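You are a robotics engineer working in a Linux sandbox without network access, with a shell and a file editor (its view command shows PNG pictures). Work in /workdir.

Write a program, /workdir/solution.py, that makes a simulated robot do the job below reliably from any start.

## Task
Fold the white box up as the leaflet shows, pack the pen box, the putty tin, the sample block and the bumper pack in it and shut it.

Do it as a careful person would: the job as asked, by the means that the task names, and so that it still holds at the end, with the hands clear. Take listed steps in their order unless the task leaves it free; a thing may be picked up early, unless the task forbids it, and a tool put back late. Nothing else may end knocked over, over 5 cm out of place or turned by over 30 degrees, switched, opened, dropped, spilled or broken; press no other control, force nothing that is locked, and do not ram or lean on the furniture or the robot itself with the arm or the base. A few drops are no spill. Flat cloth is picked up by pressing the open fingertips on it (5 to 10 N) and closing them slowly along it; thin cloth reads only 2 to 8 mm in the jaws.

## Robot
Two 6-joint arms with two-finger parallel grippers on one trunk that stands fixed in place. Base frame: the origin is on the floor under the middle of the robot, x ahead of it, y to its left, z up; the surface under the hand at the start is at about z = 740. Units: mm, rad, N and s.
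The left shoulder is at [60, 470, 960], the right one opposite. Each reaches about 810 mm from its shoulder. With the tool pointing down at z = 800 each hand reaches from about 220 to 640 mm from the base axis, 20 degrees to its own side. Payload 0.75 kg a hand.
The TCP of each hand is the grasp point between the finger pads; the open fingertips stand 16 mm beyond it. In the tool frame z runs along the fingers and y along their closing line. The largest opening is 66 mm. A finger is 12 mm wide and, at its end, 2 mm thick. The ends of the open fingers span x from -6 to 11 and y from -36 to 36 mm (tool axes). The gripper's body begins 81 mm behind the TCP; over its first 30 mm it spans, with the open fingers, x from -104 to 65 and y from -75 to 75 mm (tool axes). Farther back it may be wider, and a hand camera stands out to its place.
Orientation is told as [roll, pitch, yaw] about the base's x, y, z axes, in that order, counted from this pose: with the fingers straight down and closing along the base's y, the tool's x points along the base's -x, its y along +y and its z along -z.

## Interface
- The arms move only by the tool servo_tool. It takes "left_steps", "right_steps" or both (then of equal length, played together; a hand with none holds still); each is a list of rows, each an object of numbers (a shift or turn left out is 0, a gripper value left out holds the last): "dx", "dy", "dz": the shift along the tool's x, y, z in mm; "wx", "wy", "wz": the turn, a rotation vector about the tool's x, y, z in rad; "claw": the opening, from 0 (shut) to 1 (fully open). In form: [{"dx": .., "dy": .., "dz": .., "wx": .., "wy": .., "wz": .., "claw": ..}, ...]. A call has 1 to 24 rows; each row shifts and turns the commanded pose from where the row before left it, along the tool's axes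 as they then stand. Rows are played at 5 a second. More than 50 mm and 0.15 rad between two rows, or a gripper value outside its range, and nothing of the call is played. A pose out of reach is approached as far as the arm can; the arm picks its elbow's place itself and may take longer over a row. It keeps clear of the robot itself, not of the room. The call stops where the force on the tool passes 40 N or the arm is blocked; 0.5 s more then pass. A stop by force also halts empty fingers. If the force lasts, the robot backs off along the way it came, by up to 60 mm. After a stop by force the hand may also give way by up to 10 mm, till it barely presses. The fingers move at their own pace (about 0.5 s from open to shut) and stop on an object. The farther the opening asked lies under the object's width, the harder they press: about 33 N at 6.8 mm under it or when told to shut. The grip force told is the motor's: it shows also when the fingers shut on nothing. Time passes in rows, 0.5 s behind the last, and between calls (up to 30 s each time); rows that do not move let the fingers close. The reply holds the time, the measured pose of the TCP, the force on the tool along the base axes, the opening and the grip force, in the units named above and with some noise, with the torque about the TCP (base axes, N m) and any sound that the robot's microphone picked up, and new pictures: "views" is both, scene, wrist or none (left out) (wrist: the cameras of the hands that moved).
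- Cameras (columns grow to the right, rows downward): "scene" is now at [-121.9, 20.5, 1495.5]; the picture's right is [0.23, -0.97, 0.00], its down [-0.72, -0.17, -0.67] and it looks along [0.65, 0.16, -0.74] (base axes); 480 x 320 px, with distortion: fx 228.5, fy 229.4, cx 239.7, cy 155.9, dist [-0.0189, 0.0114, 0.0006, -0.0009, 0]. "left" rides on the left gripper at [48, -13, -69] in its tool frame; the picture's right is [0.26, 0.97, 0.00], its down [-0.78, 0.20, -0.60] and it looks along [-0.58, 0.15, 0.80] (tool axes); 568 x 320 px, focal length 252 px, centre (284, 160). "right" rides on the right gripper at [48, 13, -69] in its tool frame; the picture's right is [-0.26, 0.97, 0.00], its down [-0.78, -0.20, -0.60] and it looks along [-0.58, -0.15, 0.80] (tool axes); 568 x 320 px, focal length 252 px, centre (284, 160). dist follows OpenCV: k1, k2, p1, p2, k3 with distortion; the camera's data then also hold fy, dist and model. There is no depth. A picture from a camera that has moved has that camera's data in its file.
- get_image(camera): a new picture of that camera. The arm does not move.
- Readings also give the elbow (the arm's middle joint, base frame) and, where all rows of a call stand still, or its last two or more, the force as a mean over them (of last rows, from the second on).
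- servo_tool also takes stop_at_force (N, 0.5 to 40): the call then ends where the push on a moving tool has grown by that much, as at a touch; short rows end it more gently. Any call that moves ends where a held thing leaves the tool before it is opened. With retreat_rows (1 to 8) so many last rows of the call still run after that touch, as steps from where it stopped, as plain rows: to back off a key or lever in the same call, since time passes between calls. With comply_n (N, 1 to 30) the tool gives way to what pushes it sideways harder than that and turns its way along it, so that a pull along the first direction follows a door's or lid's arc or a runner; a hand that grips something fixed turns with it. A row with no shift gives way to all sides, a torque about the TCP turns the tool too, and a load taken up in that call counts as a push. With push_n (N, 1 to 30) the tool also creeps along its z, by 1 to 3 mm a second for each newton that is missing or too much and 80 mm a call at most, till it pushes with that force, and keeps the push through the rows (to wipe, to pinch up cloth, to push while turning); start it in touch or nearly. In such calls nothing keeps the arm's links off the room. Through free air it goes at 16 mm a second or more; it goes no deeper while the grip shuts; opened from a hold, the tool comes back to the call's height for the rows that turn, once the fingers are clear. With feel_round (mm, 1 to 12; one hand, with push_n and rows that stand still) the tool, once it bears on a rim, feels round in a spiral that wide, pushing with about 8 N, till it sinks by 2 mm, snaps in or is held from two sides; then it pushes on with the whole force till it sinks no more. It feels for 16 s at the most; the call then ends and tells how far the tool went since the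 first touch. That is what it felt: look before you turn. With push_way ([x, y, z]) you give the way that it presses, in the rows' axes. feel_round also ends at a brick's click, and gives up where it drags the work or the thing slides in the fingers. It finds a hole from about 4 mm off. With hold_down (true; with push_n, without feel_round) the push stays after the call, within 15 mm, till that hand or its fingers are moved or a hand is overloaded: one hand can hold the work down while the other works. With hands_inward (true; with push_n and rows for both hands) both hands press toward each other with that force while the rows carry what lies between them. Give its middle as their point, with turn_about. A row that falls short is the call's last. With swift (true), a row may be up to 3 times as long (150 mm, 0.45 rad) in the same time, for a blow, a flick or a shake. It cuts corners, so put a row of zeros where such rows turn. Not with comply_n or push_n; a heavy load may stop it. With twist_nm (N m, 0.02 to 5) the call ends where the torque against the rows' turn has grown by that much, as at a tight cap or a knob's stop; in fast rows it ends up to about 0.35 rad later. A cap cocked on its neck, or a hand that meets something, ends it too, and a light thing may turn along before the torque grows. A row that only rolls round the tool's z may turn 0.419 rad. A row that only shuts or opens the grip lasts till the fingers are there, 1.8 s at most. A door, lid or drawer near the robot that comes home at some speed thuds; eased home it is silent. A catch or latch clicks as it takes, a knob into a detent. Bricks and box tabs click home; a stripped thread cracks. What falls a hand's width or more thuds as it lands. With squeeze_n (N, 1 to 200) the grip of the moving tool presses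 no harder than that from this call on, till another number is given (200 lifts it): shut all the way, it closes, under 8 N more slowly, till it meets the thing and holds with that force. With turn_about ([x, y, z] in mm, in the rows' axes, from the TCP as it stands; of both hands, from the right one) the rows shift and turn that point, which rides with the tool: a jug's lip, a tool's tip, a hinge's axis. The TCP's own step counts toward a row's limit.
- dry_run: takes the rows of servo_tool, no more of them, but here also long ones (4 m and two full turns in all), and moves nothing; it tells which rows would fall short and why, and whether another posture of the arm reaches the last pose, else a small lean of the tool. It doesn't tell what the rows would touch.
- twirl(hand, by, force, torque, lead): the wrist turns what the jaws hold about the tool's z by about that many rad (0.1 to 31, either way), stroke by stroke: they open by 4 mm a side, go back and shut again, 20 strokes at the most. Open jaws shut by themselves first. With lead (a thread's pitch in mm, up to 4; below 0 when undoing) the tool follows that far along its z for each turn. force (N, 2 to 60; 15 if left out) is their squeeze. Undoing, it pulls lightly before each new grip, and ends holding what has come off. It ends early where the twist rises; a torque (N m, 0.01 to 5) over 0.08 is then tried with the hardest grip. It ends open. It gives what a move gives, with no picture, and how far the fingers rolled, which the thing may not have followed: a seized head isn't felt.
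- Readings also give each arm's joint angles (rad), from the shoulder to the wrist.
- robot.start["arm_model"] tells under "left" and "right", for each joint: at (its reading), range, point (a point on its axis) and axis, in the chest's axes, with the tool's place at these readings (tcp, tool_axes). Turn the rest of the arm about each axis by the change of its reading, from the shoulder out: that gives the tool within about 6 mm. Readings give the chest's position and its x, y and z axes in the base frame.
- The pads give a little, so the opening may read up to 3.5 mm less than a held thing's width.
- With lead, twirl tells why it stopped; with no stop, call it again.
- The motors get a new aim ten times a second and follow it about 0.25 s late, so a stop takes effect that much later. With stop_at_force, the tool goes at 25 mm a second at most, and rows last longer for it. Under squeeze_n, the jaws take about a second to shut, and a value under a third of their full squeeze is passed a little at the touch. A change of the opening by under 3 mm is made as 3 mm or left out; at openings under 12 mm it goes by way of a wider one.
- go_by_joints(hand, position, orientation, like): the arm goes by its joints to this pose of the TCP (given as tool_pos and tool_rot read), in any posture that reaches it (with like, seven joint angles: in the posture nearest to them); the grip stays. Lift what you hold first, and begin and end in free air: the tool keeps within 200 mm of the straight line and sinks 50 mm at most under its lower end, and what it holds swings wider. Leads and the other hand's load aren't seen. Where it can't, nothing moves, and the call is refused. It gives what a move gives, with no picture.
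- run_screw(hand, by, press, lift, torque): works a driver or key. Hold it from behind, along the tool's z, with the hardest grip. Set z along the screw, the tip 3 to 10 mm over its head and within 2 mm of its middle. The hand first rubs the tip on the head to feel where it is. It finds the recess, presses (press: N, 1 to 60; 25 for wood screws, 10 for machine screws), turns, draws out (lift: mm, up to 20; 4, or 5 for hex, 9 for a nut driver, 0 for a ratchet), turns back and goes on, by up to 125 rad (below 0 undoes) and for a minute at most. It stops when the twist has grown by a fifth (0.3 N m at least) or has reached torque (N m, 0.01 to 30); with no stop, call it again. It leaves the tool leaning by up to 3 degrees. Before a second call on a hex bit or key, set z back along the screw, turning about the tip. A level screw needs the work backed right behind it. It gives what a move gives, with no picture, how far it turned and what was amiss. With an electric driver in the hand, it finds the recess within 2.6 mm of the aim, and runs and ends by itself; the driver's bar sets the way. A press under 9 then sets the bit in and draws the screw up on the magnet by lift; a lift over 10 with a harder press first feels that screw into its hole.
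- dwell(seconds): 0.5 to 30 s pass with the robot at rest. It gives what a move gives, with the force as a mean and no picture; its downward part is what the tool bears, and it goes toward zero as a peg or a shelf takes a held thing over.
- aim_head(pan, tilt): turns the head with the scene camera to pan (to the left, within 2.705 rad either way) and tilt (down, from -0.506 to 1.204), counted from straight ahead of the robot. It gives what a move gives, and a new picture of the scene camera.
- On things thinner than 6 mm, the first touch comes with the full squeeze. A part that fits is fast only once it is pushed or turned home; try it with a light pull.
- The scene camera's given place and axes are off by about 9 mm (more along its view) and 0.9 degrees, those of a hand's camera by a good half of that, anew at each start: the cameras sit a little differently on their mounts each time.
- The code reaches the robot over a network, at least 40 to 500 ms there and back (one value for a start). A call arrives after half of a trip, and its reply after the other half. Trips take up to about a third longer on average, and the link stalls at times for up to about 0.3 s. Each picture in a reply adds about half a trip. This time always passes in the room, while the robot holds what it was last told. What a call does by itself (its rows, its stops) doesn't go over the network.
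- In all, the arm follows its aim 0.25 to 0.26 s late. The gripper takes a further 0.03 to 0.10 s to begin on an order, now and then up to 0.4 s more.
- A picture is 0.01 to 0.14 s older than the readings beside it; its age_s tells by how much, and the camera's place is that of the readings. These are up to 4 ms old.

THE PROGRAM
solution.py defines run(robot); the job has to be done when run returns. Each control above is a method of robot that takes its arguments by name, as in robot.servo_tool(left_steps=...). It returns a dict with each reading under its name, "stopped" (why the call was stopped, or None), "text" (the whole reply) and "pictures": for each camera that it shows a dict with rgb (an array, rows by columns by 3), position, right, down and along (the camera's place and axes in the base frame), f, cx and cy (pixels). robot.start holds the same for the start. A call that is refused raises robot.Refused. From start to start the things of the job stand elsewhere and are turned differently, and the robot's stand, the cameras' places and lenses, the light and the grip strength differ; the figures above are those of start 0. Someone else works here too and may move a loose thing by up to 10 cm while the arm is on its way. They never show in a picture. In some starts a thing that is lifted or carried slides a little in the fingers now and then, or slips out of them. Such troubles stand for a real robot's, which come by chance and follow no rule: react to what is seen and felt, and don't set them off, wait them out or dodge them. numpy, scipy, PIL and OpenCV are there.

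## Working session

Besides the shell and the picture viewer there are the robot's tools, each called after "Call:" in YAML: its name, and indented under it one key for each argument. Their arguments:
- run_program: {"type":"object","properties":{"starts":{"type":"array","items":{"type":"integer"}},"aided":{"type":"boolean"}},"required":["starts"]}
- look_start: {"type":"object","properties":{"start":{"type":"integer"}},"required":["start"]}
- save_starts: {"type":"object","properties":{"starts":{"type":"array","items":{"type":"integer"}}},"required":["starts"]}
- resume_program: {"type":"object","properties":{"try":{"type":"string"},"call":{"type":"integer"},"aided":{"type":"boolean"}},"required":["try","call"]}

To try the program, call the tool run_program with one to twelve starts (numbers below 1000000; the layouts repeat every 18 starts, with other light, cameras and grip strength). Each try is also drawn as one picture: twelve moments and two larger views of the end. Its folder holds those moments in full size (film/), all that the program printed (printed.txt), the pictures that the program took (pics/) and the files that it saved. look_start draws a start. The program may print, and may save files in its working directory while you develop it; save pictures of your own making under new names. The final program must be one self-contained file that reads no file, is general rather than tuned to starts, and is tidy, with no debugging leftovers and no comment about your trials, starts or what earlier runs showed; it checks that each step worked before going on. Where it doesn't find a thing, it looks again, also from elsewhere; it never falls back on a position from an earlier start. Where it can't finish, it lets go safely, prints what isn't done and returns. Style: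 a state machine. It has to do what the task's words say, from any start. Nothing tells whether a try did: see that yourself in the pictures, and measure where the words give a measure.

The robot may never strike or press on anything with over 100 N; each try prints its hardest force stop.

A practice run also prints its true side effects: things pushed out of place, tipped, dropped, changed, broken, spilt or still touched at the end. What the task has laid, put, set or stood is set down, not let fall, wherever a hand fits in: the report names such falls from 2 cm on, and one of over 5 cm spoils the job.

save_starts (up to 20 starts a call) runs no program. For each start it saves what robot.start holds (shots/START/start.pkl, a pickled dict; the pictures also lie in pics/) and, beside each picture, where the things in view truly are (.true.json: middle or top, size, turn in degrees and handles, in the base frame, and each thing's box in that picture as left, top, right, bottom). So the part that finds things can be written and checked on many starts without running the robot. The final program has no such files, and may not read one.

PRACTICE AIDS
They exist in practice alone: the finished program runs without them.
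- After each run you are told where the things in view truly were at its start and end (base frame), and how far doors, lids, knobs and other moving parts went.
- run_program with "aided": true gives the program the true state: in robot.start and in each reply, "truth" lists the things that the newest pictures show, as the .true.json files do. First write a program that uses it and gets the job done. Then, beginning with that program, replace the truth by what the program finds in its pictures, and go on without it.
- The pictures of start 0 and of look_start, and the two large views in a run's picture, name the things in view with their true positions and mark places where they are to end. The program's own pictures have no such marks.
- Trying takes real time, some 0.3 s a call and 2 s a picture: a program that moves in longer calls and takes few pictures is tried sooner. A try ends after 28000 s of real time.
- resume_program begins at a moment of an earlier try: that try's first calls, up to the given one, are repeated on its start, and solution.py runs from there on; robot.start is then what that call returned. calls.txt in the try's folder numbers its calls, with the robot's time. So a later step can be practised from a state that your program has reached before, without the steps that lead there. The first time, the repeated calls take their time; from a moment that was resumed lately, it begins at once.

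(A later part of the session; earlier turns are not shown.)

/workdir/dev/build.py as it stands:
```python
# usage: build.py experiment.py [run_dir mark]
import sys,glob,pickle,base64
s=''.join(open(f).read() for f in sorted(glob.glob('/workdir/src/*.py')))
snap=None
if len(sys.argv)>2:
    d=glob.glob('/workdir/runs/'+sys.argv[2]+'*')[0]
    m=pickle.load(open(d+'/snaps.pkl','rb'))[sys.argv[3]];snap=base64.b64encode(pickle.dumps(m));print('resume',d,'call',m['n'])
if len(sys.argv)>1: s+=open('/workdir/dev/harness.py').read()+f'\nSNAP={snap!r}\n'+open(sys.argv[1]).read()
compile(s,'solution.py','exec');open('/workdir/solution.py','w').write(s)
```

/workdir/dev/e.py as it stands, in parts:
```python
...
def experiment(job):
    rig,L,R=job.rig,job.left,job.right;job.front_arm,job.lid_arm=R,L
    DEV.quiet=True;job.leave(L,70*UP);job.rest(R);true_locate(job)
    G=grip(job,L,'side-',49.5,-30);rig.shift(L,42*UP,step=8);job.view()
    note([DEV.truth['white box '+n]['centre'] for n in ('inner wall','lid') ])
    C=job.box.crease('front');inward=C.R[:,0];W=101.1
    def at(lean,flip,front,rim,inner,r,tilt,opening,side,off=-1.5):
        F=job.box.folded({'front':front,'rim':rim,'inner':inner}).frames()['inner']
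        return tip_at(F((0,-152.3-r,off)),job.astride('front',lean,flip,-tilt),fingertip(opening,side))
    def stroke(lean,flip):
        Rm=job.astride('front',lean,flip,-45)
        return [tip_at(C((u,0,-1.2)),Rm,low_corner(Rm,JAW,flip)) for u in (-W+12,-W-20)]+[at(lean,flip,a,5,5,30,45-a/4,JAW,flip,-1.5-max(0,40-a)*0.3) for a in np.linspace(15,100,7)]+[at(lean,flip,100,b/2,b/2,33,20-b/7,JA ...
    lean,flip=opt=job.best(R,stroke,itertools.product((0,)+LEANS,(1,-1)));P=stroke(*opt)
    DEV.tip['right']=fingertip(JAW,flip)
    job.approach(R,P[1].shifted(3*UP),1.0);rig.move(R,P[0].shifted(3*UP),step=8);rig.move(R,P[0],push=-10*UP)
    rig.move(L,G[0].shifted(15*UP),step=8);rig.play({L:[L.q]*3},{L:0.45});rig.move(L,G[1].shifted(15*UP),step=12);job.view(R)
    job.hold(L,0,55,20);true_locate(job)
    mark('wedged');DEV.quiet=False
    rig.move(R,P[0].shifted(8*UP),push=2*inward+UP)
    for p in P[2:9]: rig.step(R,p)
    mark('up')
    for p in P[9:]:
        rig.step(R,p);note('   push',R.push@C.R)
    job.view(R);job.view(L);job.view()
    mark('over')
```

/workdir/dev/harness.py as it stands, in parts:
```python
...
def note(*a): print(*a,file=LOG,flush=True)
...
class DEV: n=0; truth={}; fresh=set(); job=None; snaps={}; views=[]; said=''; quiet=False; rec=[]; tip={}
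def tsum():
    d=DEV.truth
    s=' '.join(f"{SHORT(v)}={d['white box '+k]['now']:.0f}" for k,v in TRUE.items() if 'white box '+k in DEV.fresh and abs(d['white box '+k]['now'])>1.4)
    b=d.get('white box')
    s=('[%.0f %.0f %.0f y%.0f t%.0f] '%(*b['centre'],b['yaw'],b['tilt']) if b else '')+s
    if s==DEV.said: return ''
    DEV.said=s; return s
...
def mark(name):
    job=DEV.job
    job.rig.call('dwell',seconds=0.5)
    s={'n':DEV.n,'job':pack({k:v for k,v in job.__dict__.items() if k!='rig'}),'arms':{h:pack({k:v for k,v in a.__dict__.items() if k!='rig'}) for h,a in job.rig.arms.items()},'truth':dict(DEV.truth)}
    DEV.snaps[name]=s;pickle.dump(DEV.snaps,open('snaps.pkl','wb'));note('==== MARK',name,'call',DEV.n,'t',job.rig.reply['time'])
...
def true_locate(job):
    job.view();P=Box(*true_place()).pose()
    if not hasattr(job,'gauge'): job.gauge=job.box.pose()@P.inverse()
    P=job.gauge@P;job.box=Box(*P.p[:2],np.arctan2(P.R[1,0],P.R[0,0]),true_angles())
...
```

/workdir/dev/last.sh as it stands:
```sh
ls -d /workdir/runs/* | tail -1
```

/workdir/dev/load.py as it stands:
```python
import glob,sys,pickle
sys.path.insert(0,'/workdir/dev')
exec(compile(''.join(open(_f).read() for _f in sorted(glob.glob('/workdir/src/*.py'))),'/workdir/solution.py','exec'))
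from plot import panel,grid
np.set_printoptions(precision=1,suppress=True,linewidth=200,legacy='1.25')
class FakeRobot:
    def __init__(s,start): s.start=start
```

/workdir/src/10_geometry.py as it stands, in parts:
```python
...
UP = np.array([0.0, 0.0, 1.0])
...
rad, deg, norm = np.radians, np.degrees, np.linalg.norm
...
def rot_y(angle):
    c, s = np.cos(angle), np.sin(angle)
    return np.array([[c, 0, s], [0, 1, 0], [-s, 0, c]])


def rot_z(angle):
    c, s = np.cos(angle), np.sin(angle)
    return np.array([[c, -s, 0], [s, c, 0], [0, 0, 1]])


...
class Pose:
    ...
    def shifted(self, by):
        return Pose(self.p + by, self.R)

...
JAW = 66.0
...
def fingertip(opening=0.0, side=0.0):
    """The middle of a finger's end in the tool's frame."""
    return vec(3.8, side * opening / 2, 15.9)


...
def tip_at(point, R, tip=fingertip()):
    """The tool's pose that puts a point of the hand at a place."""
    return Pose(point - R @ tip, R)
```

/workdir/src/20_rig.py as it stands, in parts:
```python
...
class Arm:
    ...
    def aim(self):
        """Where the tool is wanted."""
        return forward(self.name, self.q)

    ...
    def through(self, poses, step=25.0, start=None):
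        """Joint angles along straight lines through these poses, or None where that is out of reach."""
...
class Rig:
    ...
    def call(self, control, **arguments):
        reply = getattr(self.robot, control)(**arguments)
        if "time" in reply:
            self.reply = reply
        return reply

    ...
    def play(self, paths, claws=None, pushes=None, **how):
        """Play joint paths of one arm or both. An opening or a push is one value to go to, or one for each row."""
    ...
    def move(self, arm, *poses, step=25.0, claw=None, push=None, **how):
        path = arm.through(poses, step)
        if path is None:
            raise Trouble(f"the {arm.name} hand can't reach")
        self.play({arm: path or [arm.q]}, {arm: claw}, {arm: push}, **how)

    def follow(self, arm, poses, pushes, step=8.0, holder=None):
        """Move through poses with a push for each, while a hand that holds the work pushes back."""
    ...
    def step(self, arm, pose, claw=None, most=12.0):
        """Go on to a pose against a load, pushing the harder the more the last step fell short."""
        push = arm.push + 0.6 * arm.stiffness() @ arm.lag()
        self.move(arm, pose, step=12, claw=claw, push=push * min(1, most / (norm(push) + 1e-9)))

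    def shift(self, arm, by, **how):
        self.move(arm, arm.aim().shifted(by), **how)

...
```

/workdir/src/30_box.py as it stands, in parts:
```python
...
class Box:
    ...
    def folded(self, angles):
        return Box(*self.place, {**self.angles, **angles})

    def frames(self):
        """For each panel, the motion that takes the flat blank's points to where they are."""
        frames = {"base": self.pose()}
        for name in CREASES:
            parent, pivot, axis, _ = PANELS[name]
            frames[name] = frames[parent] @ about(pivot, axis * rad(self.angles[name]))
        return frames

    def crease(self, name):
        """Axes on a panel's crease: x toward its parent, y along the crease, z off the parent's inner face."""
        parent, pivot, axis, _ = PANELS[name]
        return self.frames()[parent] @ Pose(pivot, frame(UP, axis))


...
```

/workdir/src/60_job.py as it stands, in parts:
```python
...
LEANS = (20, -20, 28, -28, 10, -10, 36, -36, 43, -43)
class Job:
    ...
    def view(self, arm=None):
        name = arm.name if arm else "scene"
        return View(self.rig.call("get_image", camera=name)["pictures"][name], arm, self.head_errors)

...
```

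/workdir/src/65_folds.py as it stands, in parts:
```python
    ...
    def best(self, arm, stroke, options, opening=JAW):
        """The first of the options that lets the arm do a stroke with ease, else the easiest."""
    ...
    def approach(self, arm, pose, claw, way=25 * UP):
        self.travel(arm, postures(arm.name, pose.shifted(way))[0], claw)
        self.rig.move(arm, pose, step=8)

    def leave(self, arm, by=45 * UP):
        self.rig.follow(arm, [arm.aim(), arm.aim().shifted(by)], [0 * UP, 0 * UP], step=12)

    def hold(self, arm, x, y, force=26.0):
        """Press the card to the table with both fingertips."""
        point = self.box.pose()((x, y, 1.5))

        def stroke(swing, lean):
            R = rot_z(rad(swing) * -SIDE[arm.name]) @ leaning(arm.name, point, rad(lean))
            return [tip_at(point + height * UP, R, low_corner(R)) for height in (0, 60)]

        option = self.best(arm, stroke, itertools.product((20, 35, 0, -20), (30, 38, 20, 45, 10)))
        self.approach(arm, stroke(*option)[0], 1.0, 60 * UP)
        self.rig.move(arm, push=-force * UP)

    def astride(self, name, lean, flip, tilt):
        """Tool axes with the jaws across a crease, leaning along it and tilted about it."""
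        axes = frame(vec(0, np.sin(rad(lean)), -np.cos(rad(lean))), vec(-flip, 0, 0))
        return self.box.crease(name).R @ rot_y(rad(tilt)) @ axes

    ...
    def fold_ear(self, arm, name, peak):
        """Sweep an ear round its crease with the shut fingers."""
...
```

```bash
cd /workdir; sed 's/ o6[0-9.]* g[0-9]//g' $(dev/last.sh)/log.txt | cut -c1-170; cd dev; python3 show.py - 2 1
```

```text
best left 1.0 (-10, -1)
[[423.0, -220.0, 764.0], [415.0, 192.0, 741.0]]
best right 1.0 (10, -1)
best left 1.0 (20, 30)
==== MARK wedged call 135 t 326.9
136 R2 [ -9.4 -184.8 9.2] e[-1.5 0.9 -0. ] F[-2 -2 -3]   [421 -44 741 y2 t0] s-=64 s+=66 fe-=71 fe+=74 front=8 rim=4 inner=3
137 R2 [ -4.7 -180.8 18. ] e[-1.8 1.9 -1.5] F[-2 -1 -4]   [421 -44 741 y2 t0] s-=64 s+=66 fe-=71 fe+=74 front=12 rim=6 inner=5
138 R3 [ -4.2 -170.4 43. ] e[-1.4 2.1 0.2] F[ 0 -1 -4]   [421 -44 741 y2 t0] s-=64 s+=66 fe-=71 fe+=74 front=26 rim=8 inner=6
139 R3 [ -4.3 -157.2 61.9] e[-1.3 0. -0.1] F[-1 0 -3]   [421 -44 741 y2 t0] s-=64 s+=66 fe-=71 fe+=74 front=40 rim=8 inner=6
140 R2 [ -1.3 -140.8 76. ] e[ 1.3 -0.5 1.6] F[-1 -2 -5]   [421 -44 741 y2 t0] s-=64 s+=66 fe-=71 fe+=74 front=54 rim=8 inner=6
141 R2 [ -0.4 -122.9 83.2] e[ 2.2 -2.1 0.7] F[-5 -5 1]   [421 -44 741 y2 t0] s-=64 s+=64 fe-=78 fe+=78 front=67 rim=7 inner=6
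142 R2 [ 0.5 -101. 86.8] e[ 2.8 -1.2 1.2] F[-3 -4 2]   [421 -43 741 y2 t0] s-=64 s+=63 fe-=85 fe+=85 front=81 rim=7 inner=6
143 R2 [ 0.4 -79.8 85.9] e[ 2.5 -1. 2.5] F[-4 -5 2]   [421 -43 741 y2 t0] s-=64 s+=63 fe-=102 fe+=102 front=95 rim=7 inner=6
144 dwell   [421 -43 741 y2 t0] s-=64 s+=63 fe-=102 fe+=102 front=96 rim=7 inner=6
==== MARK up call 144 t 338.7
145 R2 [ 0.6 -69.1 82. ] e[ 2.6 -2.6 1.5] F[-4 -8 3]   [421 -43 741 y2 t0] s-=64 s+=63 fe-=113 fe+=112 front=100 rim=12 inner=10
   push [ 2.   0.1 -0.7]
146 R2 [ 1.9 -62.7 75.8] e[ 3.9 -4.9 4.3] F[ -7 -12 7]   [421 -43 741 y2 t0] s-=62 s+=61 fe-=122 fe+=120 front=102 rim=19 inner=13
   push [ 2.9 -0.1 -1.8]
147 R2 [ 9.6 -61.5 70.5] e[11.5 -9.1 10.7] F[ -9 -21 15]   [422 -42 741 y2 t0] s-=61 s+=60 fe-=125 fe+=123 front=104 rim=23 inner=11
   push [ 5.7 -1.3 -5. ]
148 R2 [ 18.4 -61.9 72.9] e[ 20.2 -10.9 26.1] F[-3 -4 3] stopped in row 2 (right hand): the force on the tool passed its limit at 40 N (the re  [426 -37 741 y3 t0] s-=59 
 recent call last):
  File "solution.py", line 1083, in run
    try: experiment(job)
         ~~~~~~~~~~^^^^^
  File "solution.py", line 1121, in experiment
    rig.step(R,p);note('   push',R.push@C.R)
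    ~~~~~~~~^^^^^
  File "solution.py", line 348, in step
    self.move(arm, pose, step=12, claw=claw, push=push * min(1, most / (norm(push) + 1e-9)))
    ~~~~~~~~~^^^^^^^^^^^^^^^^^^^^^^^^^^^^^^^^^^^^^^^^^^^^^^^^^^^^^^^^^^^^^^^^^^^^^^^^^^^^^^^
  File "solution.py", line 328, in move
    self.play({arm: path or [arm.q]}, {arm: claw}, {arm: push}, **how)
    ~~~~~~~~~^^^^^^^^^^^^^^^^^^^^^^^^^^^^^^^^^^^^^^^^^^^^^^^^^^^^^^^^^
  File "solution.py", line 322, in play
    raise Stopped(stopped)
<run_path>.Stopped: stopped in row 2 (right hand): the force on the tool passed its limit at 40 N (the readings are from after the stop) (hand on the other arm); the comm
```

View /workdir/pics/a.png

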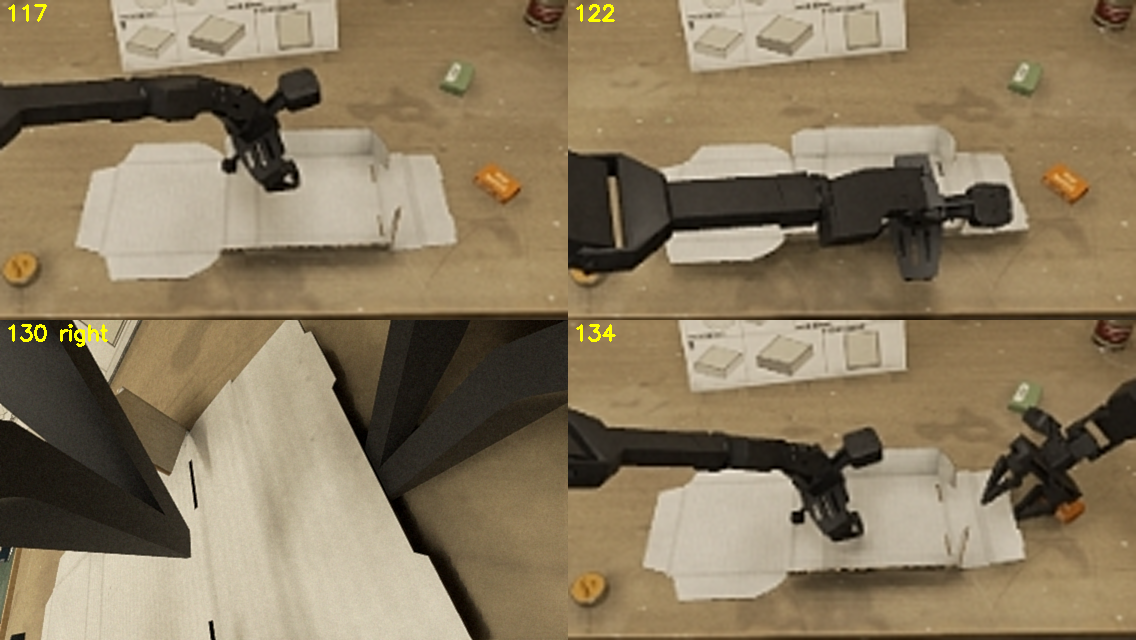

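```bash
cd /workdir; python3 - <<'E'
p='/workdir/src/65_folds.py';s=open(p).read()
s=s.replace("(30, 38, 20, 45, 10)","(38, 30, 20, 45, 10)")
open(p,'w').write(s)
p='/workdir/dev/e.py';s=open(p).read()
a=s.index("for u in (-W+12");b=s.index("\n",a)
s=s[:a]+"for u in (-W+9,-W-20)]+[at(lean,flip,f,b-min(b/2,10),min(b/2,10),32,t,o,flip,-1.5-max(0,85-t-f-b)*0.22) for f,b,t,o in PATH]"+s[b:]
s="PATH=[(8,10,42,66),(11,22,35,66),(14,35,27,66),(17,48,18,66),(20,62,10,66),(25,75,10,60),(33,85,10,50),(45,90,10,40),(58,92,10,35),(70,95,10,30),(80,100,10,30),(85,110,10,30),(86,120,10,30),(86,130,10,30)]\n"+s
s=s.replace("job.hold(L,0,55,20)","job.hold(L,-10,70,22)")
s=s[:s.index("    for p in P[2:9]")]+'''    for p,w in zip(P[2:],PATH):
        DEV.tip['right']=fingertip(w[3],flip);rig.step(R,p,w[3]/JAW);note('   ',w,'push',R.push@C.R)
    DEV.views.clear();job.view(R);job.view(L)
    mark('over')
    job.leave(R,60*UP);job.view(R);true_locate(job);mark('free')
'''
open(p,'w').write(s)
E
python3 dev/build.py dev/e.py 034 ears
```

```text
resume /workdir/runs/034_start3 call 114
```

Call:
resume_program:
  try: "034_start3"
  call: 114
  aided: true

```text
start 3: the program ran to its end; ended at 352 s after 40 calls; force stops 0; side effects: kit box is still touched; kit box inner is still touched; picture: runs/050_start3/film.png
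truly, at the start (base frame, mm): white box middle [463.0, -21.0, 741.0], turned 3.0 degrees; pen box middle [423.0, 545.0, 750.0], turned 126.0 degrees; white box inside top [463.0, -20.0, 743.0], turned 3.0 degrees; putty tin middle [298.0, 387.0, 750.0], turned 30.0 degrees; sample block middle [692.0, -318.0, 749.0], turned 151.0 degrees; bumper pack middle [443.0, -331.0, 750.0], turned -142.0 degrees; white box left front ear middle [354.0, -150.0, 741.0], turned to -0.0 degrees (shut 90.0, open 0.0); white box left side middle [347.0, -28.0, 741.0], turned to 0.0 degrees (shut 90.0, open 0.0); white box front wall middle [470.0, -142.0, 741.0], turned to -0.0 degrees (shut 90.0, open 0.0); white box wall top middle [471.0, -170.0, 741.0], turned to -0.0 degrees (shut 90.0, open 0.0); white box inner wall middle [473.0, -198.0, 741.0], turned to 0.0 degrees (shut 90.0, open 0.0); white box left lid wing middle [343.0, 213.0, 741.0], turned to 0.0 degrees (shut 90.0, open 0.0); white box left back ear middle [340.0, 93.0, 741.0], turned to 0.0 degrees (shut 90.0, open 0.0); white box lid middle [449.0, 216.0, 741.0], turned to 0.0 degrees (shut 90.0, open 0.0); white box back wall middle [456.0, 100.0, 741.0], turned to -0.0 degrees (shut 90.0, open 0.0); white box right front ear middle [586.0, -137.0, 741.0], turned to -0.0 degrees (shut 90.0, open 0.0)
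truly, at the end (base frame, mm): white box middle [421.0, -43.0, 741.0], turned 2.0 degrees; pen box middle [423.0, 545.0, 750.0], turned 126.0 degrees; white box inside top [421.0, -41.0, 743.0], turned 2.0 degrees; putty tin middle [298.0, 387.0, 750.0], turned 30.0 degrees; sample block middle [692.0, -318.0, 749.0], turned 151.0 degrees; bumper pack middle [443.0, -331.0, 750.0], turned -142.0 degrees; white box inner wall middle [422.0, -105.0, 814.0], turned to -1.0 degrees (shut 90.0, open 0.0); white box wall top middle [423.0, -116.0, 789.0], turned to -0.2 degrees (shut 90.0, open 0.0); white box front wall middle [423.0, -129.0, 764.0], turned to 115.9 degrees (shut 90.0, open 0.0); white box back wall middle [417.0, 78.0, 742.0], turned to 0.0 degrees (shut 90.0, open 0.0); white box right front ear middle [520.0, -114.0, 774.0], turned to 130.9 degrees (shut 90.0, open 0.0); white box left front ear middle [326.0, -119.0, 774.0], turned to 131.9 degrees (shut 90.0, open 0.0); white box left back ear middle [307.0, 75.0, 757.0], turned to 0.0 degrees (shut 90.0, open 0.0); white box left side middle [310.0, -46.0, 757.0], turned to 39.2 degrees (shut 90.0, open 0.0); white box right back ear middle [528.0, 81.0, 757.0], turned to 0.0 degrees (shut 90.0, open 0.0); white box right side middle [531.0, -40.0, 757.0], turned to 38.2 degrees (shut 90.0, open 0.0)
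truly, parts that move: white box left front ear turns from 90 (shut) to 0 (open) degrees: -0 at the start, -0 to 162.8 on the way, 131.9 at the end; white box left side turns from 90 (shut) to 0 (open) degrees: 0 at the start, 0 to 68.3 on the way, 39.2 at the end; white box front wall turns from 90 (shut) to 0 (open) degrees: -0 at the start, -0 to 131.1 on the way, 115.9 at the end; white box wall top turns from 90 (shut) to 0 (open) degrees: -0 at the start, -0.2 to 14.4 on the way, -0.2 at the end; white box inner wall turns from 90 (shut) to 0 (open) degrees: 0 at the start, -6.1 to 10.4 on the way, -1 at the end; white box left lid wing turns from 90 (shut) to 0 (open) degrees: 0 at the start, 0 to 0 on the way, 0 at the end; white box left back ear turns from 90 (shut) to 0 (open) degrees: 0 at the start, 0 to 0 on the way, 0 at the end; white box lid turns from 90 (shut) to 0 (open) degrees: 0 at the start, 0 to 0.7 on the way, -0 at the end
```

```bash
cd /workdir; sed 's/ o[0-9.]* g[0-9]//g' $(dev/last.sh)/log.txt | cut -c1-170; cd dev; python3 show.py - 2 1
```

```text
best left 1.0 (-10, -1)
[[422.0, -220.0, 764.0], [415.0, 192.0, 741.0]]
best right 1.0 (0, -1)
best left 1.0 (20, 30)
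==== MARK wedged call 135 t 326.9
136 R2 [ -3.3 -185.5 8.6] e[-0.5 2. -0.1] F[-1 -2 -3]   [421 -44 741 y2 t0] s-=64 s+=66 fe-=71 fe+=74 front=7 rim=4 inner=3
137 R2 [ -2.8 -185. 11.3] e[ 0.3 -0.1 -0.2] F[ 0 -2 -3]   [421 -44 741 y2 t0] s-=64 s+=66 fe-=71 fe+=74 front=8 rim=4 inner=4
    (8, 10, 42, 66) push [1.  0.6 1.8]
138 R3 [ -3.6 -181.7 24.9] e[-0.8 -0.4 -0.1] F[ 1 -2 -4]   [421 -44 741 y2 t0] s-=64 s+=66 fe-=71 fe+=74 front=14 rim=8 inner=6
    (11, 22, 35, 66) push [0.8 0.9 2.1]
139 R3 [ -3. -176.3 37.6] e[-0. -2.6 -0.3] F[ 0 -4 -3]   [421 -44 741 y2 t0] s-=64 s+=66 fe-=71 fe+=74 front=21 rim=9 inner=8
    (14, 35, 27, 66) push [1.3 0.3 1.7]
140 R4 [ -1.6 -163.8 48.7] e[ 1.3 -0.5 0.8] F[-2 -5 1]   [421 -44 741 y2 t0] s-=64 s+=66 fe-=71 fe+=74 front=33 rim=9 inner=8
    (17, 48, 18, 66) push [ 2.6 -0.6  0.8]
141 R3 [ -1.9 -152. 55.4] e[ 0.6 -0.6 0.7] F[-3 -5 0]   [421 -44 741 y2 t0] s-=64 s+=66 fe-=71 fe+=74 front=41 rim=12 inner=10
    (20, 62, 10, 66) push [ 2.7 -0.5  0.4]
142 R1 [ -2.3 -136.4 59.6] e[0.1 1.2 0.5] F[-4 -4 1]   [421 -44 741 y2 t0] s-=64 s+=66 fe-=71 fe+=74 front=51 rim=10 inner=9
    (25, 75, 10, 60) push [ 3.1 -0.6 -0.2]
143 R1 [ -2. -122.9 62.3] e[ 0.3 -0.2 0.2] F[-4 -5 2]   [421 -44 741 y2 t0] s-=64 s+=65 fe-=76 fe+=76 front=63 rim=8 inner=6
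    (33, 85, 10, 50) push [ 2.6 -0.3 -0.2]
144 R1 [ -2. -106.6 64.9] e[0.3 0. 1. ] F[-4 -4 2]   [421 -43 741 y2 t0] s-=64 s+=63 fe-=84 fe+=84 front=78 rim=5 inner=4
    (45, 90, 10, 40) push [ 2.7 -0.3 -0.3]
145 R2 [ -1.1 -92. 63.8] e[ 1.1 -0.8 0.6] F[-4 -5 2]   [421 -43 741 y2 t0] s-=64 s+=63 fe-=94 fe+=94 front=92 rim=4 inner=3
    (58, 92, 10, 35) push [ 3.  -0.6 -1. ]
146 R2 [ -0.5 -79.7 61.3] e[ 1.5 -2.3 2.6] F[-5 -8 5]   [421 -43 741 y2 t0] s-=64 s+=62 fe-=122 fe+=120 front=102 rim=7 inner=3
    (70, 95, 10, 30) push [ 3.2 -0.5 -1.3]
147 R2 [ -0.2 -67.5 56.1] e[ 1.6 -0.3 5.1] F[ -8 -11 12]   [421 -43 741 y2 t0] s-=61 s+=60 fe-=154 fe+=152 front=112 rim=14 inner=6
    (80, 100, 10, 30) push [ 4.9 -1.6 -3.8]
148 R1 [ -0.1 -61. 53.7] e[ 1.7 2.6 12.4] F[-11 -15 22]   [421 -43 741 y2 t0] s-=54 s+=53 fe-=160 fe+=161 front=119 rim=12
    (85, 110, 10, 30) push [ 6.5 -2.9 -7.3]
149 R1 [ 0.3 -57.2 50.9] e[ 2.1 7.6 16.8] F[-5 -4 26]   [421 -43 741 y2 t0] s-=46 s+=45 fe-=163 fe+=162 front=124 rim=11 inner=-4
    (86, 120, 10, 30) push [ 6.  -3.7 -9.7]
150 R1 [ 0. -55.1 49.1] e[ 1.7 12.7 21.2] F[-6 -1 28]   [421 -43 741 y2 t0] s-=39 s+=39 fe-=157 fe+=157 front=128 rim=8 inner=-6
    (86, 130, 10, 30) push [  4.4  -3.6 -10.6]
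151 get_image   [421 -43 741 y2 t0] s-=37 s+=37 fe-=155 fe+=154 front=129 rim=7 inner=-6
152 get_image   [421 -43 741 y2 t0] s-=35 s+=35 fe-=152 fe+=152 front=130 rim=6 inner=-6
153 dwell   [421 -43 741 y2 t0] s-=30 s+=30 fe-=149 fe+=148 front=131 rim=4 inner=-6
==== MARK over call 153 t 349.4
154 R8 [ 1. -70.1 52.1] e[ 2.9 -2.2 -36.4] F[ 0 -2 1] stopped in row 5 (right hand): the held thing left the tool; the commanded pose is no  [421 -43 741 y2 t0] s-=39 s+=
Traceback (most recent call last):
  File "solution.py", line 1083, in run
    try: experiment(job)
         ~~~~~~~~~~^^^^^
  File "solution.py", line 1123, in experiment
    job.leave(R,60*UP);job.view(R);true_locate(job);mark('free')
    ~~~~~~~~~^^^^^^^^^
  File "solution.py", line 892, in leave
    self.rig.follow(arm, [arm.aim(), arm.aim().shifted(by)], [0 * UP, 0 * UP], step=12)
    ~~~~~~~~~~~~~~~^^^^^^^^^^^^^^^^^^^^^^^^^^^^^^^^^^^^^^^^^^^^^^^^^^^^^^^^^^^^^^^^^^^^
  File "solution.py", line 343, in follow
    self.play(paths, pushes=pushes)
    ~~~~~~~~~^^^^^^^^^^^^^^^^^^^^^^
  File "solution.py", line 322, in play
    raise Stopped(stopped)
<run_path>.Stopped: stopped in row 5 (right hand): the held thing left the tool; the commanded pose is now the measured one
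```

View /workdir/pics/a.png

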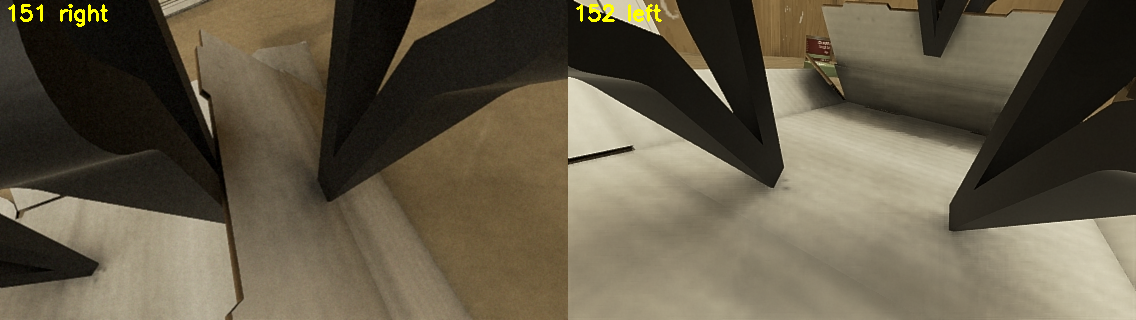

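```bash
cd /workdir
cat > dev/e.py <<'E'
def sweep(job,arm,name,W,along,peak,tilt,depth=10):
    rig=job.rig;C=job.box.crease(name);a0=job.box.angles[name];AN=np.linspace(a0-12,peak,11)
    def stroke(lean,roll):
        Rm=job.astride(name,lean,1,-tilt)@rot_z(rad(roll))
        return [tip_at(C(rot_y(rad(a))@(-W,along,-7)+depth*rot_y(rad(max(a,105-tilt)))[:,0]),Rm) for a in AN]
    P=stroke(*job.best(arm,stroke,itertools.product(LEANS,(90,-90)),0))
    job.approach(arm,P[0],0.0)
    for p,a in zip(P[1:]+P[-1:],list(AN[1:])+[peak]): rig.step(arm,p,most=10);note('   ',round(a),arm.push@C.R)
    for i in range(2): rig.call('dwell',seconds=4)
    rig.follow(arm,[P[-4].shifted(10*UP),P[1].shifted(25*UP)],[0*UP]*2,step=25)
    for t in (.5,1,3): rig.call('dwell',seconds=t)
def experiment(job):
    rig,L,R=job.rig,job.left,job.right;job.front_arm,job.lid_arm=R,L
    DEV.quiet=True;job.leave(L);job.hold(L,50,150,22);true_locate(job);note(tsum())
    for n in ('front ear-','back ear-'):
        job.fold_ear(R,n,-70);true_locate(job);note(tsum())
    mark('out');DEV.quiet=False
    sweep(job,R,'side-',49.5,-30,155,25)
    job.view(R);job.view(L)
E
python3 dev/build.py dev/e.py 030 sides
```

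```text
resume /workdir/runs/030_start3 call 101
```

Call:
resume_program:
  try: "030_start3"
  call: 101
  aided: true

```text
start 3: the program ran to its end; ended at 334 s after 39 calls; force stops 0; side effects: kit box back is still touched; kit box lid is still touched; picture: runs/051_start3/film.png
truly, at the start (base frame, mm): white box middle [463.0, -21.0, 741.0], turned 3.0 degrees; pen box middle [423.0, 545.0, 750.0], turned 126.0 degrees; white box inside top [463.0, -20.0, 743.0], turned 3.0 degrees; putty tin middle [298.0, 387.0, 750.0], turned 30.0 degrees; sample block middle [692.0, -318.0, 749.0], turned 151.0 degrees; bumper pack middle [443.0, -331.0, 750.0], turned -142.0 degrees; white box left front ear middle [354.0, -150.0, 741.0], turned to -0.0 degrees (shut 90.0, open 0.0); white box left side middle [347.0, -28.0, 741.0], turned to 0.0 degrees (shut 90.0, open 0.0); white box front wall middle [470.0, -142.0, 741.0], turned to -0.0 degrees (shut 90.0, open 0.0); white box wall top middle [471.0, -170.0, 741.0], turned to -0.0 degrees (shut 90.0, open 0.0); white box inner wall middle [473.0, -198.0, 741.0], turned to 0.0 degrees (shut 90.0, open 0.0); white box left lid wing middle [343.0, 213.0, 741.0], turned to 0.0 degrees (shut 90.0, open 0.0); white box left back ear middle [340.0, 93.0, 741.0], turned to 0.0 degrees (shut 90.0, open 0.0); white box lid middle [449.0, 216.0, 741.0], turned to 0.0 degrees (shut 90.0, open 0.0); white box back wall middle [456.0, 100.0, 741.0], turned to -0.0 degrees (shut 90.0, open 0.0); white box right front ear middle [586.0, -137.0, 741.0], turned to -0.0 degrees (shut 90.0, open 0.0)
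truly, at the end (base frame, mm): white box middle [417.0, -44.0, 742.0], turned 0.0 degrees; pen box middle [423.0, 545.0, 750.0], turned 126.0 degrees; white box inside top [417.0, -42.0, 743.0], turned 0.0 degrees; putty tin middle [298.0, 387.0, 750.0], turned 30.0 degrees; sample block middle [692.0, -318.0, 749.0], turned 151.0 degrees; bumper pack middle [443.0, -331.0, 750.0], turned -142.0 degrees; white box left side middle [302.0, -45.0, 749.0], turned to 17.7 degrees (shut 90.0, open 0.0); white box right back ear middle [518.0, 77.0, 763.0], turned to 0.0 degrees (shut 90.0, open 0.0); white box back wall middle [416.0, 77.0, 741.0], turned to -0.0 degrees (shut 90.0, open 0.0); white box lid middle [416.0, 193.0, 741.0], turned to 0.0 degrees (shut 90.0, open 0.0); white box right lid wing middle [522.0, 197.0, 742.0], turned to 0.1 degrees (shut 90.0, open 0.0); white box left front ear middle [302.0, -167.0, 749.0], turned to 0.0 degrees (shut 90.0, open 0.0); white box right side middle [519.0, -44.0, 764.0], turned to 63.7 degrees (shut 90.0, open 0.0); white box front wall middle [417.0, -165.0, 742.0], turned to 0.0 degrees (shut 90.0, open 0.0); white box left lid wing middle [309.0, 196.0, 742.0], turned to 0.1 degrees (shut 90.0, open 0.0); white box wall top middle [417.0, -193.0, 742.0], turned to -0.0 degrees (shut 90.0, open 0.0)
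truly, parts that move: white box left front ear turns from 90 (shut) to 0 (open) degrees: -0 at the start, -1.5 to -0 on the way, 0 at the end; white box left side turns from 90 (shut) to 0 (open) degrees: 0 at the start, 0 to 69.9 on the way, 17.7 at the end; white box front wall turns from 90 (shut) to 0 (open) degrees: -0 at the start, -0 to -0 on the way, 0 at the end; white box wall top turns from 90 (shut) to 0 (open) degrees: -0 at the start, -0 to -0 on the way, -0 at the end; white box inner wall turns from 90 (shut) to 0 (open) degrees: 0 at the start, 0 to 0 on the way, -0 at the end; white box left lid wing turns from 90 (shut) to 0 (open) degrees: 0 at the start, 0 to 0.1 on the way, 0.1 at the end; white box left back ear turns from 90 (shut) to 0 (open) degrees: 0 at the start, -0.7 to 0 on the way, 0 at the end; white box lid turns from 90 (shut) to 0 (open) degrees: 0 at the start, 0 to 0 on the way, 0 at the end
```

```bash
cd /workdir; sed 's/ o[0-9.]* g[0-9]*//g' $(dev/last.sh)/log.txt | cut -c1-170
```

```text
best left 1.0 (20, 20)
[420 -46 742 y1 t0] s-=70 s+=64
best right 1.0 (10, -15, 0)
[417 -44 742 y0 t0] s-=40 s+=64 fe-=-2
best right 1.0 (10, 0, 0)
[417 -44 742 y0 t0] s-=18 s+=64
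==== MARK out call 119 t 295.1
best right 0.38 (-36, 90)
120 R18 [-140.9 -30.1 14.6] e[-1.1 -0.1 1.2] F[0 0 2]   [417 -44 742 y0 t0] s-=16 s+=64
121 R4 [-141.6 -29.6 2. ] e[-1.9 0.4 13.6] F[ -8 -12 22]   [417 -44 742 y0 t0] s+=64
122 R2 [-140.8 -28.8 1.8] e[-2.3 1.2 0.5] F[-1 3 6]   
    21 [ 2.6  3.4 -9. ]
123 R2 [-136.5 -29.5 5.9] e[-2.5 0.5 -7.5] F[-1 3 -1]   [417 -44 742 y0 t0] s-=2 s+=64
    36 [ 3.   3.2 -9. ]
124 R2 [-122.3 -30.9 21.1] e[ 4.3 -0.9 -2.9] F[-1 0 -2]   [417 -44 742 y0 t0] s-=18 s+=64
    51 [ 2.3  1.6 -4. ]
125 R2 [-115.6 -30.4 30.9] e[ 1. -0.4 -1.4] F[ 0 -2 -2]   
    66 [ 0.6  0.3 -1.5]
126 R2 [-103.5 -29.2 39.4] e[1.4 0.8 1.6] F[-2 -6 0]   
    80 [ 0.2 -0.1 -0.5]
127 R1 [-95.4 -31.8 37.8] e[-0.6 -1.8 -2.2] F[-3 -6 1]   
    95 [-0.2 -0.5 -1.1]
128 R1 [-83.9 -29.5 40.2] e[0.4 0.5 0.7] F[-2 -7 1]   
    110 [ 0.1  0.2 -0.2]
129 R1 [-74.5 -30.9 35.2] e[-0.1 -0.9 -1.1] F[-3 -7 1]   
    125 [-0.1 -0.  -0.4]
130 R1 [-65.4 -29.3 30.5] e[ 0.3 0.7 -0.2] F[-2 -6 1]   
    140 [-0.   0.2  0. ]
131 R1 [-59.3 -30. 23.7] e[-0.6 0. 0.7] F[-2 -6 2]   
    155 [-0.4 -0.3  0.4]
132 R1 [-57.4 -27.7 22.7] e[ 1.3 2.3 -0.3] F[0 0 1]   
    155 [ 0.   0.1 -0.2]
135 R5 [-138.7 -29. 26.4] e[-0.2 1. 0.1] F[ 2 6 -3]   
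```

```bash
cd /workdir
cat > dev/e.py <<'E'
def experiment(job):
    rig,L,R=job.rig,job.left,job.right
    C=job.box.crease('front');inward=C.R[:,0];flip=-1
    def at(lean,front,rim,inner,r,tilt,opening,side,off=-1.5):
        F=job.box.folded({'front':front,'rim':rim,'inner':inner}).frames()['inner']
        return tip_at(F((0,-152.3-r,off)),job.astride('front',lean,flip,-tilt),fingertip(opening,side))
    rig.move(R,R.aim().shifted(8*UP),push=1.5*inward+1.5*UP)
    rig.move(R,at(0,15,7,6,30,42,66,flip,-6),at(0,35,8,6,25,38,66,flip),step=10)
    O=np.linspace(66,0,9)[1:]
    rig.play({R:R.through([at(0,35,8,6,25,40,max(o,3),flip) for o in O]+[at(0,35,8,6,25,40,3,flip)]*2)},{R:list(O/JAW)+[0,0]})
    DEV.tip['right']=fingertip()
    for f,i in zip(np.linspace(35,12,8)[1:],np.linspace(6,105,8)[1:]):
        rig.step(R,at(-i/5,f,10,i,25,90-f-10-i,0,0,0),most=5);note('   ',round(f),round(i),R.push@C.R)
    rig.call('dwell',seconds=6);job.view(L)
    mark('twisted')
    for f,i in ((25,80),(40,60)): rig.step(R,at(-i/5,f,2,i,25,90-f-2-i,0,0,0),most=5)
    rig.play({R:[R.q]*3},{R:0.5},{R:0*UP});rig.shift(R,-45*R.aim().R[:,2]);true_locate(job);job.view(L)
    mark('creased')
E
python3 dev/build.py dev/e.py 050 wedged
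```

```text
resume /workdir/runs/050_start3 call 135
```

Call:
resume_program:
  try: "050_start3"
  call: 135
  aided: true

```text
start 3: the program ran to its end; ended at 365 s after 20 calls; force stops 0; side effects: kit box is still touched; picture: runs/052_start3/film.png
truly, at the start (base frame, mm): white box middle [463.0, -21.0, 741.0], turned 3.0 degrees; pen box middle [423.0, 545.0, 750.0], turned 126.0 degrees; white box inside top [463.0, -20.0, 743.0], turned 3.0 degrees; putty tin middle [298.0, 387.0, 750.0], turned 30.0 degrees; sample block middle [692.0, -318.0, 749.0], turned 151.0 degrees; bumper pack middle [443.0, -331.0, 750.0], turned -142.0 degrees; white box left front ear middle [354.0, -150.0, 741.0], turned to -0.0 degrees (shut 90.0, open 0.0); white box left side middle [347.0, -28.0, 741.0], turned to 0.0 degrees (shut 90.0, open 0.0); white box front wall middle [470.0, -142.0, 741.0], turned to -0.0 degrees (shut 90.0, open 0.0); white box wall top middle [471.0, -170.0, 741.0], turned to -0.0 degrees (shut 90.0, open 0.0); white box inner wall middle [473.0, -198.0, 741.0], turned to 0.0 degrees (shut 90.0, open 0.0); white box left lid wing middle [343.0, 213.0, 741.0], turned to 0.0 degrees (shut 90.0, open 0.0); white box left back ear middle [340.0, 93.0, 741.0], turned to 0.0 degrees (shut 90.0, open 0.0); white box lid middle [449.0, 216.0, 741.0], turned to 0.0 degrees (shut 90.0, open 0.0); white box back wall middle [456.0, 100.0, 741.0], turned to -0.0 degrees (shut 90.0, open 0.0); white box right front ear middle [586.0, -137.0, 741.0], turned to -0.0 degrees (shut 90.0, open 0.0)
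truly, at the end (base frame, mm): white box middle [420.0, -43.0, 741.0], turned 2.0 degrees; pen box middle [423.0, 545.0, 750.0], turned 126.0 degrees; white box inside top [420.0, -41.0, 743.0], turned 2.0 degrees; putty tin middle [298.0, 387.0, 750.0], turned 30.0 degrees; sample block middle [692.0, -318.0, 749.0], turned 151.0 degrees; bumper pack middle [443.0, -331.0, 750.0], turned -142.0 degrees; white box back wall middle [417.0, 78.0, 742.0], turned to 0.0 degrees (shut 90.0, open 0.0); white box inner wall middle [424.0, -198.0, 780.0], turned to 57.5 degrees (shut 90.0, open 0.0); white box wall top middle [424.0, -190.0, 756.0], turned to 5.4 degrees (shut 90.0, open 0.0); white box left front ear middle [345.0, -148.0, 776.0], turned to 71.3 degrees (shut 90.0, open 0.0); white box front wall middle [423.0, -163.0, 748.0], turned to 15.3 degrees (shut 90.0, open 0.0); white box left side middle [318.0, -46.0, 764.0], turned to 64.3 degrees (shut 90.0, open 0.0); white box right back ear middle [518.0, 80.0, 764.0], turned to 0.0 degrees (shut 90.0, open 0.0); white box right front ear middle [498.0, -142.0, 775.0], turned to 73.7 degrees (shut 90.0, open 0.0); white box right side middle [521.0, -40.0, 764.0], turned to 66.1 degrees (shut 90.0, open 0.0); white box lid middle [414.0, 194.0, 742.0], turned to -0.0 degrees (shut 90.0, open 0.0)
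truly, parts that move: white box left front ear turns from 90 (shut) to 0 (open) degrees: -0 at the start, -0 to 71.5 on the way, 71.3 at the end; white box left side turns from 90 (shut) to 0 (open) degrees: 0 at the start, 0 to 68.3 on the way, 64.3 at the end; white box front wall turns from 90 (shut) to 0 (open) degrees: -0 at the start, -0 to 34.8 on the way, 15.3 at the end; white box wall top turns from 90 (shut) to 0 (open) degrees: -0 at the start, -0 to 16.5 on the way, 5.4 at the end; white box inner wall turns from 90 (shut) to 0 (open) degrees: 0 at the start, 0 to 99.1 on the way, 57.5 at the end; white box left lid wing turns from 90 (shut) to 0 (open) degrees: 0 at the start, 0 to 0 on the way, 0 at the end; white box left back ear turns from 90 (shut) to 0 (open) degrees: 0 at the start, 0 to 0 on the way, 0 at the end; white box lid turns from 90 (shut) to 0 (open) degrees: 0 at the start, 0 to 0 on the way, -0 at the end
```

```bash
cd /workdir; cat $(dev/last.sh)/log.txt | cut -c1-170
```

```text
136 R2 [ -3.3 -162.5 32.3] e[-0.6 1.7 0.3] F[-1 -2 -3] o65.9 g1   [421 -44 741 y2 t0] s-=64 s+=66 fe-=71 fe+=74 front=7 rim=4 inner=3
137 R6 [ 0.7 -134.3 69.8] e[ 0.7 -1.2 -1.2] F[-2 -2 -2] o66.0 g1   [421 -44 741 y2 t0] s-=64 s+=66 fe-=71 fe+=74 front=32 rim=9 inner=8
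138 R10 [ -1.5 -156.3 51.8] e[-1.5 1.7 0.2] F[-1 -1 1] o20.0 g1   [421 -44 741 y2 t0] s-=64 s+=66 fe-=71 fe+=74 front=32 rim=5 inner=5
139 R5 [ -1.5 -152.6 54.3] e[-1.5 2.5 2. ] F[-2 -2 -1] o2.6 g11   [421 -44 741 y2 t0] s-=64 s+=66 fe-=71 fe+=74 front=35 rim=12 inner=12
    32 20 [ 1.2 -0.3  1.3]
140 R5 [ -0.3 -151.7 53.4] e[-0.3 0.6 2. ] F[-4 -3 2] o3.4 g11   [421 -44 741 y2 t0] s-=64 s+=66 fe-=71 fe+=74 front=32 rim=15 inner=18
    28 34 [ 1.5 -1.6 -0.8]
141 R5 [ -0.1 -150.1 49.1] e[-0.1 -0.9 -0.4] F[-6 -5 4] o3.4 g10   [421 -43 741 y2 t0] s-=64 s+=66 fe-=71 fe+=74 front=25 rim=16 inner=35
    25 48 [ 2.3 -2.8 -3. ]
142 R5 [ 0.7 -145.5 47.1] e[0.7 0.3 0.3] F[-4 -5 4] o2.9 g9   [421 -43 741 y2 t0] s-=64 s+=66 fe-=71 fe+=74 front=22 rim=16 inner=52
    22 63 [ 2.5 -2.9 -3. ]
143 R5 [ 1.5 -140.6 44.7] e[1.5 1.7 1.8] F[-3 -5 3] o2.6 g8   [421 -43 741 y2 t0] s-=64 s+=66 fe-=71 fe+=74 front=19 rim=16 inner=67
    19 77 [ 2.3 -2.5 -2.8]
144 R5 [ 1.6 -137. 38.6] e[1.6 1.9 0.3] F[-4 -4 4] o2.6 g9   [421 -43 741 y2 t0] s-=64 s+=66 fe-=71 fe+=74 front=14 rim=16 inner=82
    15 91 [ 1.8 -2.  -3.3]
145 R5 [ 1.9 -134. 33.8] e[1.9 1.7 1.2] F[-1 -4 5] o2.6 g8   [421 -43 741 y2 t0] s-=64 s+=66 fe-=71 fe+=74 front=12 rim=15 inner=97
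    12 105 [ 0.8 -0.6 -2.5]
146 dwell   [421 -43 741 y2 t0] s-=64 s+=66 fe-=71 fe+=74 front=12 rim=14 inner=99
==== MARK twisted call 148 t 355.3
149 R8 [ 0.9 -138.9 46. ] e[ 0.9 0.8 -1.7] F[ 6 5 -4] o2.6 g8   [420 -43 741 y2 t0] s-=64 s+=66 fe-=71 fe+=74 front=22 rim=9 inner=74
150 R3 [ -1.2 -136.1 55.2] e[-1.2 -2.2 -5.3] F[ 2 2 -5] o2.6 g8   [420 -43 742 y2 t0] s-=64 s+=66 fe-=71 fe+=74 front=33 rim=7 inner=60
151 R3 [ 0.5 -134.8 61.1] e[ 0.5 -0.9 0.6] F[-1 -1 -2] o32.6 g0   [420 -43 741 y1 t0] s-=64 s+=66 fe-=71 fe+=74 front=19 rim=6 inner=62
152 R2 [ -10.2 -125.1 103. ] e[-0.8 -0.4 -0.6] F[ 0 0 -2] o32.5 g0   [420 -43 741 y1 t0] s-=64 s+=66 fe-=71 fe+=74 front=15 rim=5 inner=58
153 get_image   [420 -43 741 y2 t0] s-=64 s+=66 fe-=71 fe+=74 front=15 rim=5 inner=58
==== MARK creased call 155 t 364.4
```

```bash
cd /workdir
cat > dev/e.py <<'E'
def experiment(job):
    rig,L,R=job.rig,job.left,job.right
    C=job.box.crease('front');inward=C.R[:,0];flip=-1
    def at(front,rim,inner,r,tilt,opening,off=-2.5,lean=-10):
        F=job.box.folded({'front':front,'rim':rim,'inner':inner}).frames()['inner']
        return tip_at(F((0,-152.3-r,off)),job.astride('front',lean,flip,-tilt),fingertip(opening,-flip)-(0,2*flip,0))
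    job.approach(R,at(15,5,58,34,15,50,-12),50/JAW,30*UP)
    for f,a,b,t,o in [(25,12,64,15,50),(40,14,66,15,50),(55,14,66,10,50),(70,14,66,5,50),(80,18,68,0,50),(85,25,70,0,50),(87,35,70,0,50),(88,45,70,0,48),(88,55,70,0,44),(88,65,70,0,40),(88,75,72,0,34),(88,82,76,0,27)]:
        DEV.tip['right']=fingertip(o,-flip);rig.step(R,at(f,a,b,34,t,o),o/JAW,10);note('   ',f,a,b,R.push@C.R)
        if a in(25,55,82): job.view(L)
    mark('over')
    for o in (20,14,10,6,0,0):
        rig.move(R,tip_at(C((max(o,10)/2-2,0,15)),R.aim().R),claw=o/JAW,push=-3*UP,squeeze_n=200)
    job.view(L);job.view(R)
    mark('squeezed')
    rig.play({R:[R.q]*3},{R:0.45},{R:0*UP});rig.shift(R,60*UP);true_locate(job);job.view(L)
    mark('rolled')
E
python3 dev/build.py dev/e.py 052 creased
```

```text
resume /workdir/runs/052_start3 call 155
```

Call:
resume_program:
  try: "052_start3"
  call: 155
  aided: true

```text
start 3: the program ran to its end; ended at 404 s after 32 calls; force stops 0; side effects: kit box is still touched; picture: runs/053_start3/film.png
truly, at the start (base frame, mm): white box middle [463.0, -21.0, 741.0], turned 3.0 degrees; pen box middle [423.0, 545.0, 750.0], turned 126.0 degrees; white box inside top [463.0, -20.0, 743.0], turned 3.0 degrees; putty tin middle [298.0, 387.0, 750.0], turned 30.0 degrees; sample block middle [692.0, -318.0, 749.0], turned 151.0 degrees; bumper pack middle [443.0, -331.0, 750.0], turned -142.0 degrees; white box left front ear middle [354.0, -150.0, 741.0], turned to -0.0 degrees (shut 90.0, open 0.0); white box left side middle [347.0, -28.0, 741.0], turned to 0.0 degrees (shut 90.0, open 0.0); white box front wall middle [470.0, -142.0, 741.0], turned to -0.0 degrees (shut 90.0, open 0.0); white box wall top middle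 [471.0, -170.0, 741.0], turned to -0.0 degrees (shut 90.0, open 0.0); white box inner wall middle [473.0, -198.0, 741.0], turned to 0.0 degrees (shut 90.0, open 0.0); white box left lid wing middle [343.0, 213.0, 741.0], turned to 0.0 degrees (shut 90.0, open 0.0); white box left back ear middle [340.0, 93.0, 741.0], turned to 0.0 degrees (shut 90.0, open 0.0); white box lid middle [449.0, 216.0, 741.0], turned to 0.0 degrees (shut 90.0, open 0.0); white box back wall middle [456.0, 100.0, 741.0], turned to -0.0 degrees (shut 90.0, open 0.0); white box right front ear middle [586.0, -137.0, 741.0], turned to -0.0 degrees (shut 90.0, open 0.0)
truly, at the end (base frame, mm): white box middle [420.0, -43.0, 741.0], turned 2.0 degrees; pen box middle [423.0, 545.0, 750.0], turned 126.0 degrees; white box inside top [419.0, -41.0, 743.0], turned 2.0 degrees; putty tin middle [298.0, 387.0, 750.0], turned 30.0 degrees; bumper pack middle [443.0, -331.0, 750.0], turned -142.0 degrees; white box back wall middle [416.0, 79.0, 742.0], turned to 0.0 degrees (shut 90.0, open 0.0); white box inner wall middle [424.0, -198.0, 780.0], turned to 57.5 degrees (shut 90.0, open 0.0); white box front wall middle [423.0, -163.0, 748.0], turned to 14.9 degrees (shut 90.0, open 0.0); white box wall top middle [424.0, -190.0, 755.0], turned to 4.9 degrees (shut 90.0, open 0.0); white box right front ear middle [498.0, -142.0, 775.0], turned to 73.7 degrees (shut 90.0, open 0.0); white box left front ear middle [345.0, -147.0, 776.0], turned to 71.3 degrees (shut 90.0, open 0.0); white box left back ear middle [314.0, 75.0, 764.0], turned to 0.0 degrees (shut 90.0, open 0.0); white box left side middle [317.0, -45.0, 764.0], turned to 64.3 degrees (shut 90.0, open 0.0); white box right back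 ear middle [518.0, 81.0, 764.0], turned to 0.0 degrees (shut 90.0, open 0.0); white box right side middle [521.0, -40.0, 764.0], turned to 66.1 degrees (shut 90.0, open 0.0); white box lid middle [413.0, 195.0, 742.0], turned to -0.0 degrees (shut 90.0, open 0.0)
truly, parts that move: white box left front ear turns from 90 (shut) to 0 (open) degrees: -0 at the start, -0 to 71.4 on the way, 71.3 at the end; white box left side turns from 90 (shut) to 0 (open) degrees: 0 at the start, 0 to 64.3 on the way, 64.3 at the end; white box front wall turns from 90 (shut) to 0 (open) degrees: -0 at the start, -0 to 34.8 on the way, 14.9 at the end; white box wall top turns from 90 (shut) to 0 (open) degrees: -0 at the start, -0 to 16.5 on the way, 4.9 at the end; white box inner wall turns from 90 (shut) to 0 (open) degrees: 0 at the start, 0 to 99.1 on the way, 57.5 at the end; white box left lid wing turns from 90 (shut) to 0 (open) degrees: 0 at the start, 0 to 0 on the way, 0 at the end; white box left back ear turns from 90 (shut) to 0 (open) degrees: 0 at the start, 0 to 0 on the way, 0 at the end; white box lid turns from 90 (shut) to 0 (open) degrees: 0 at the start, 0 to 0 on the way, -0 at the end
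```

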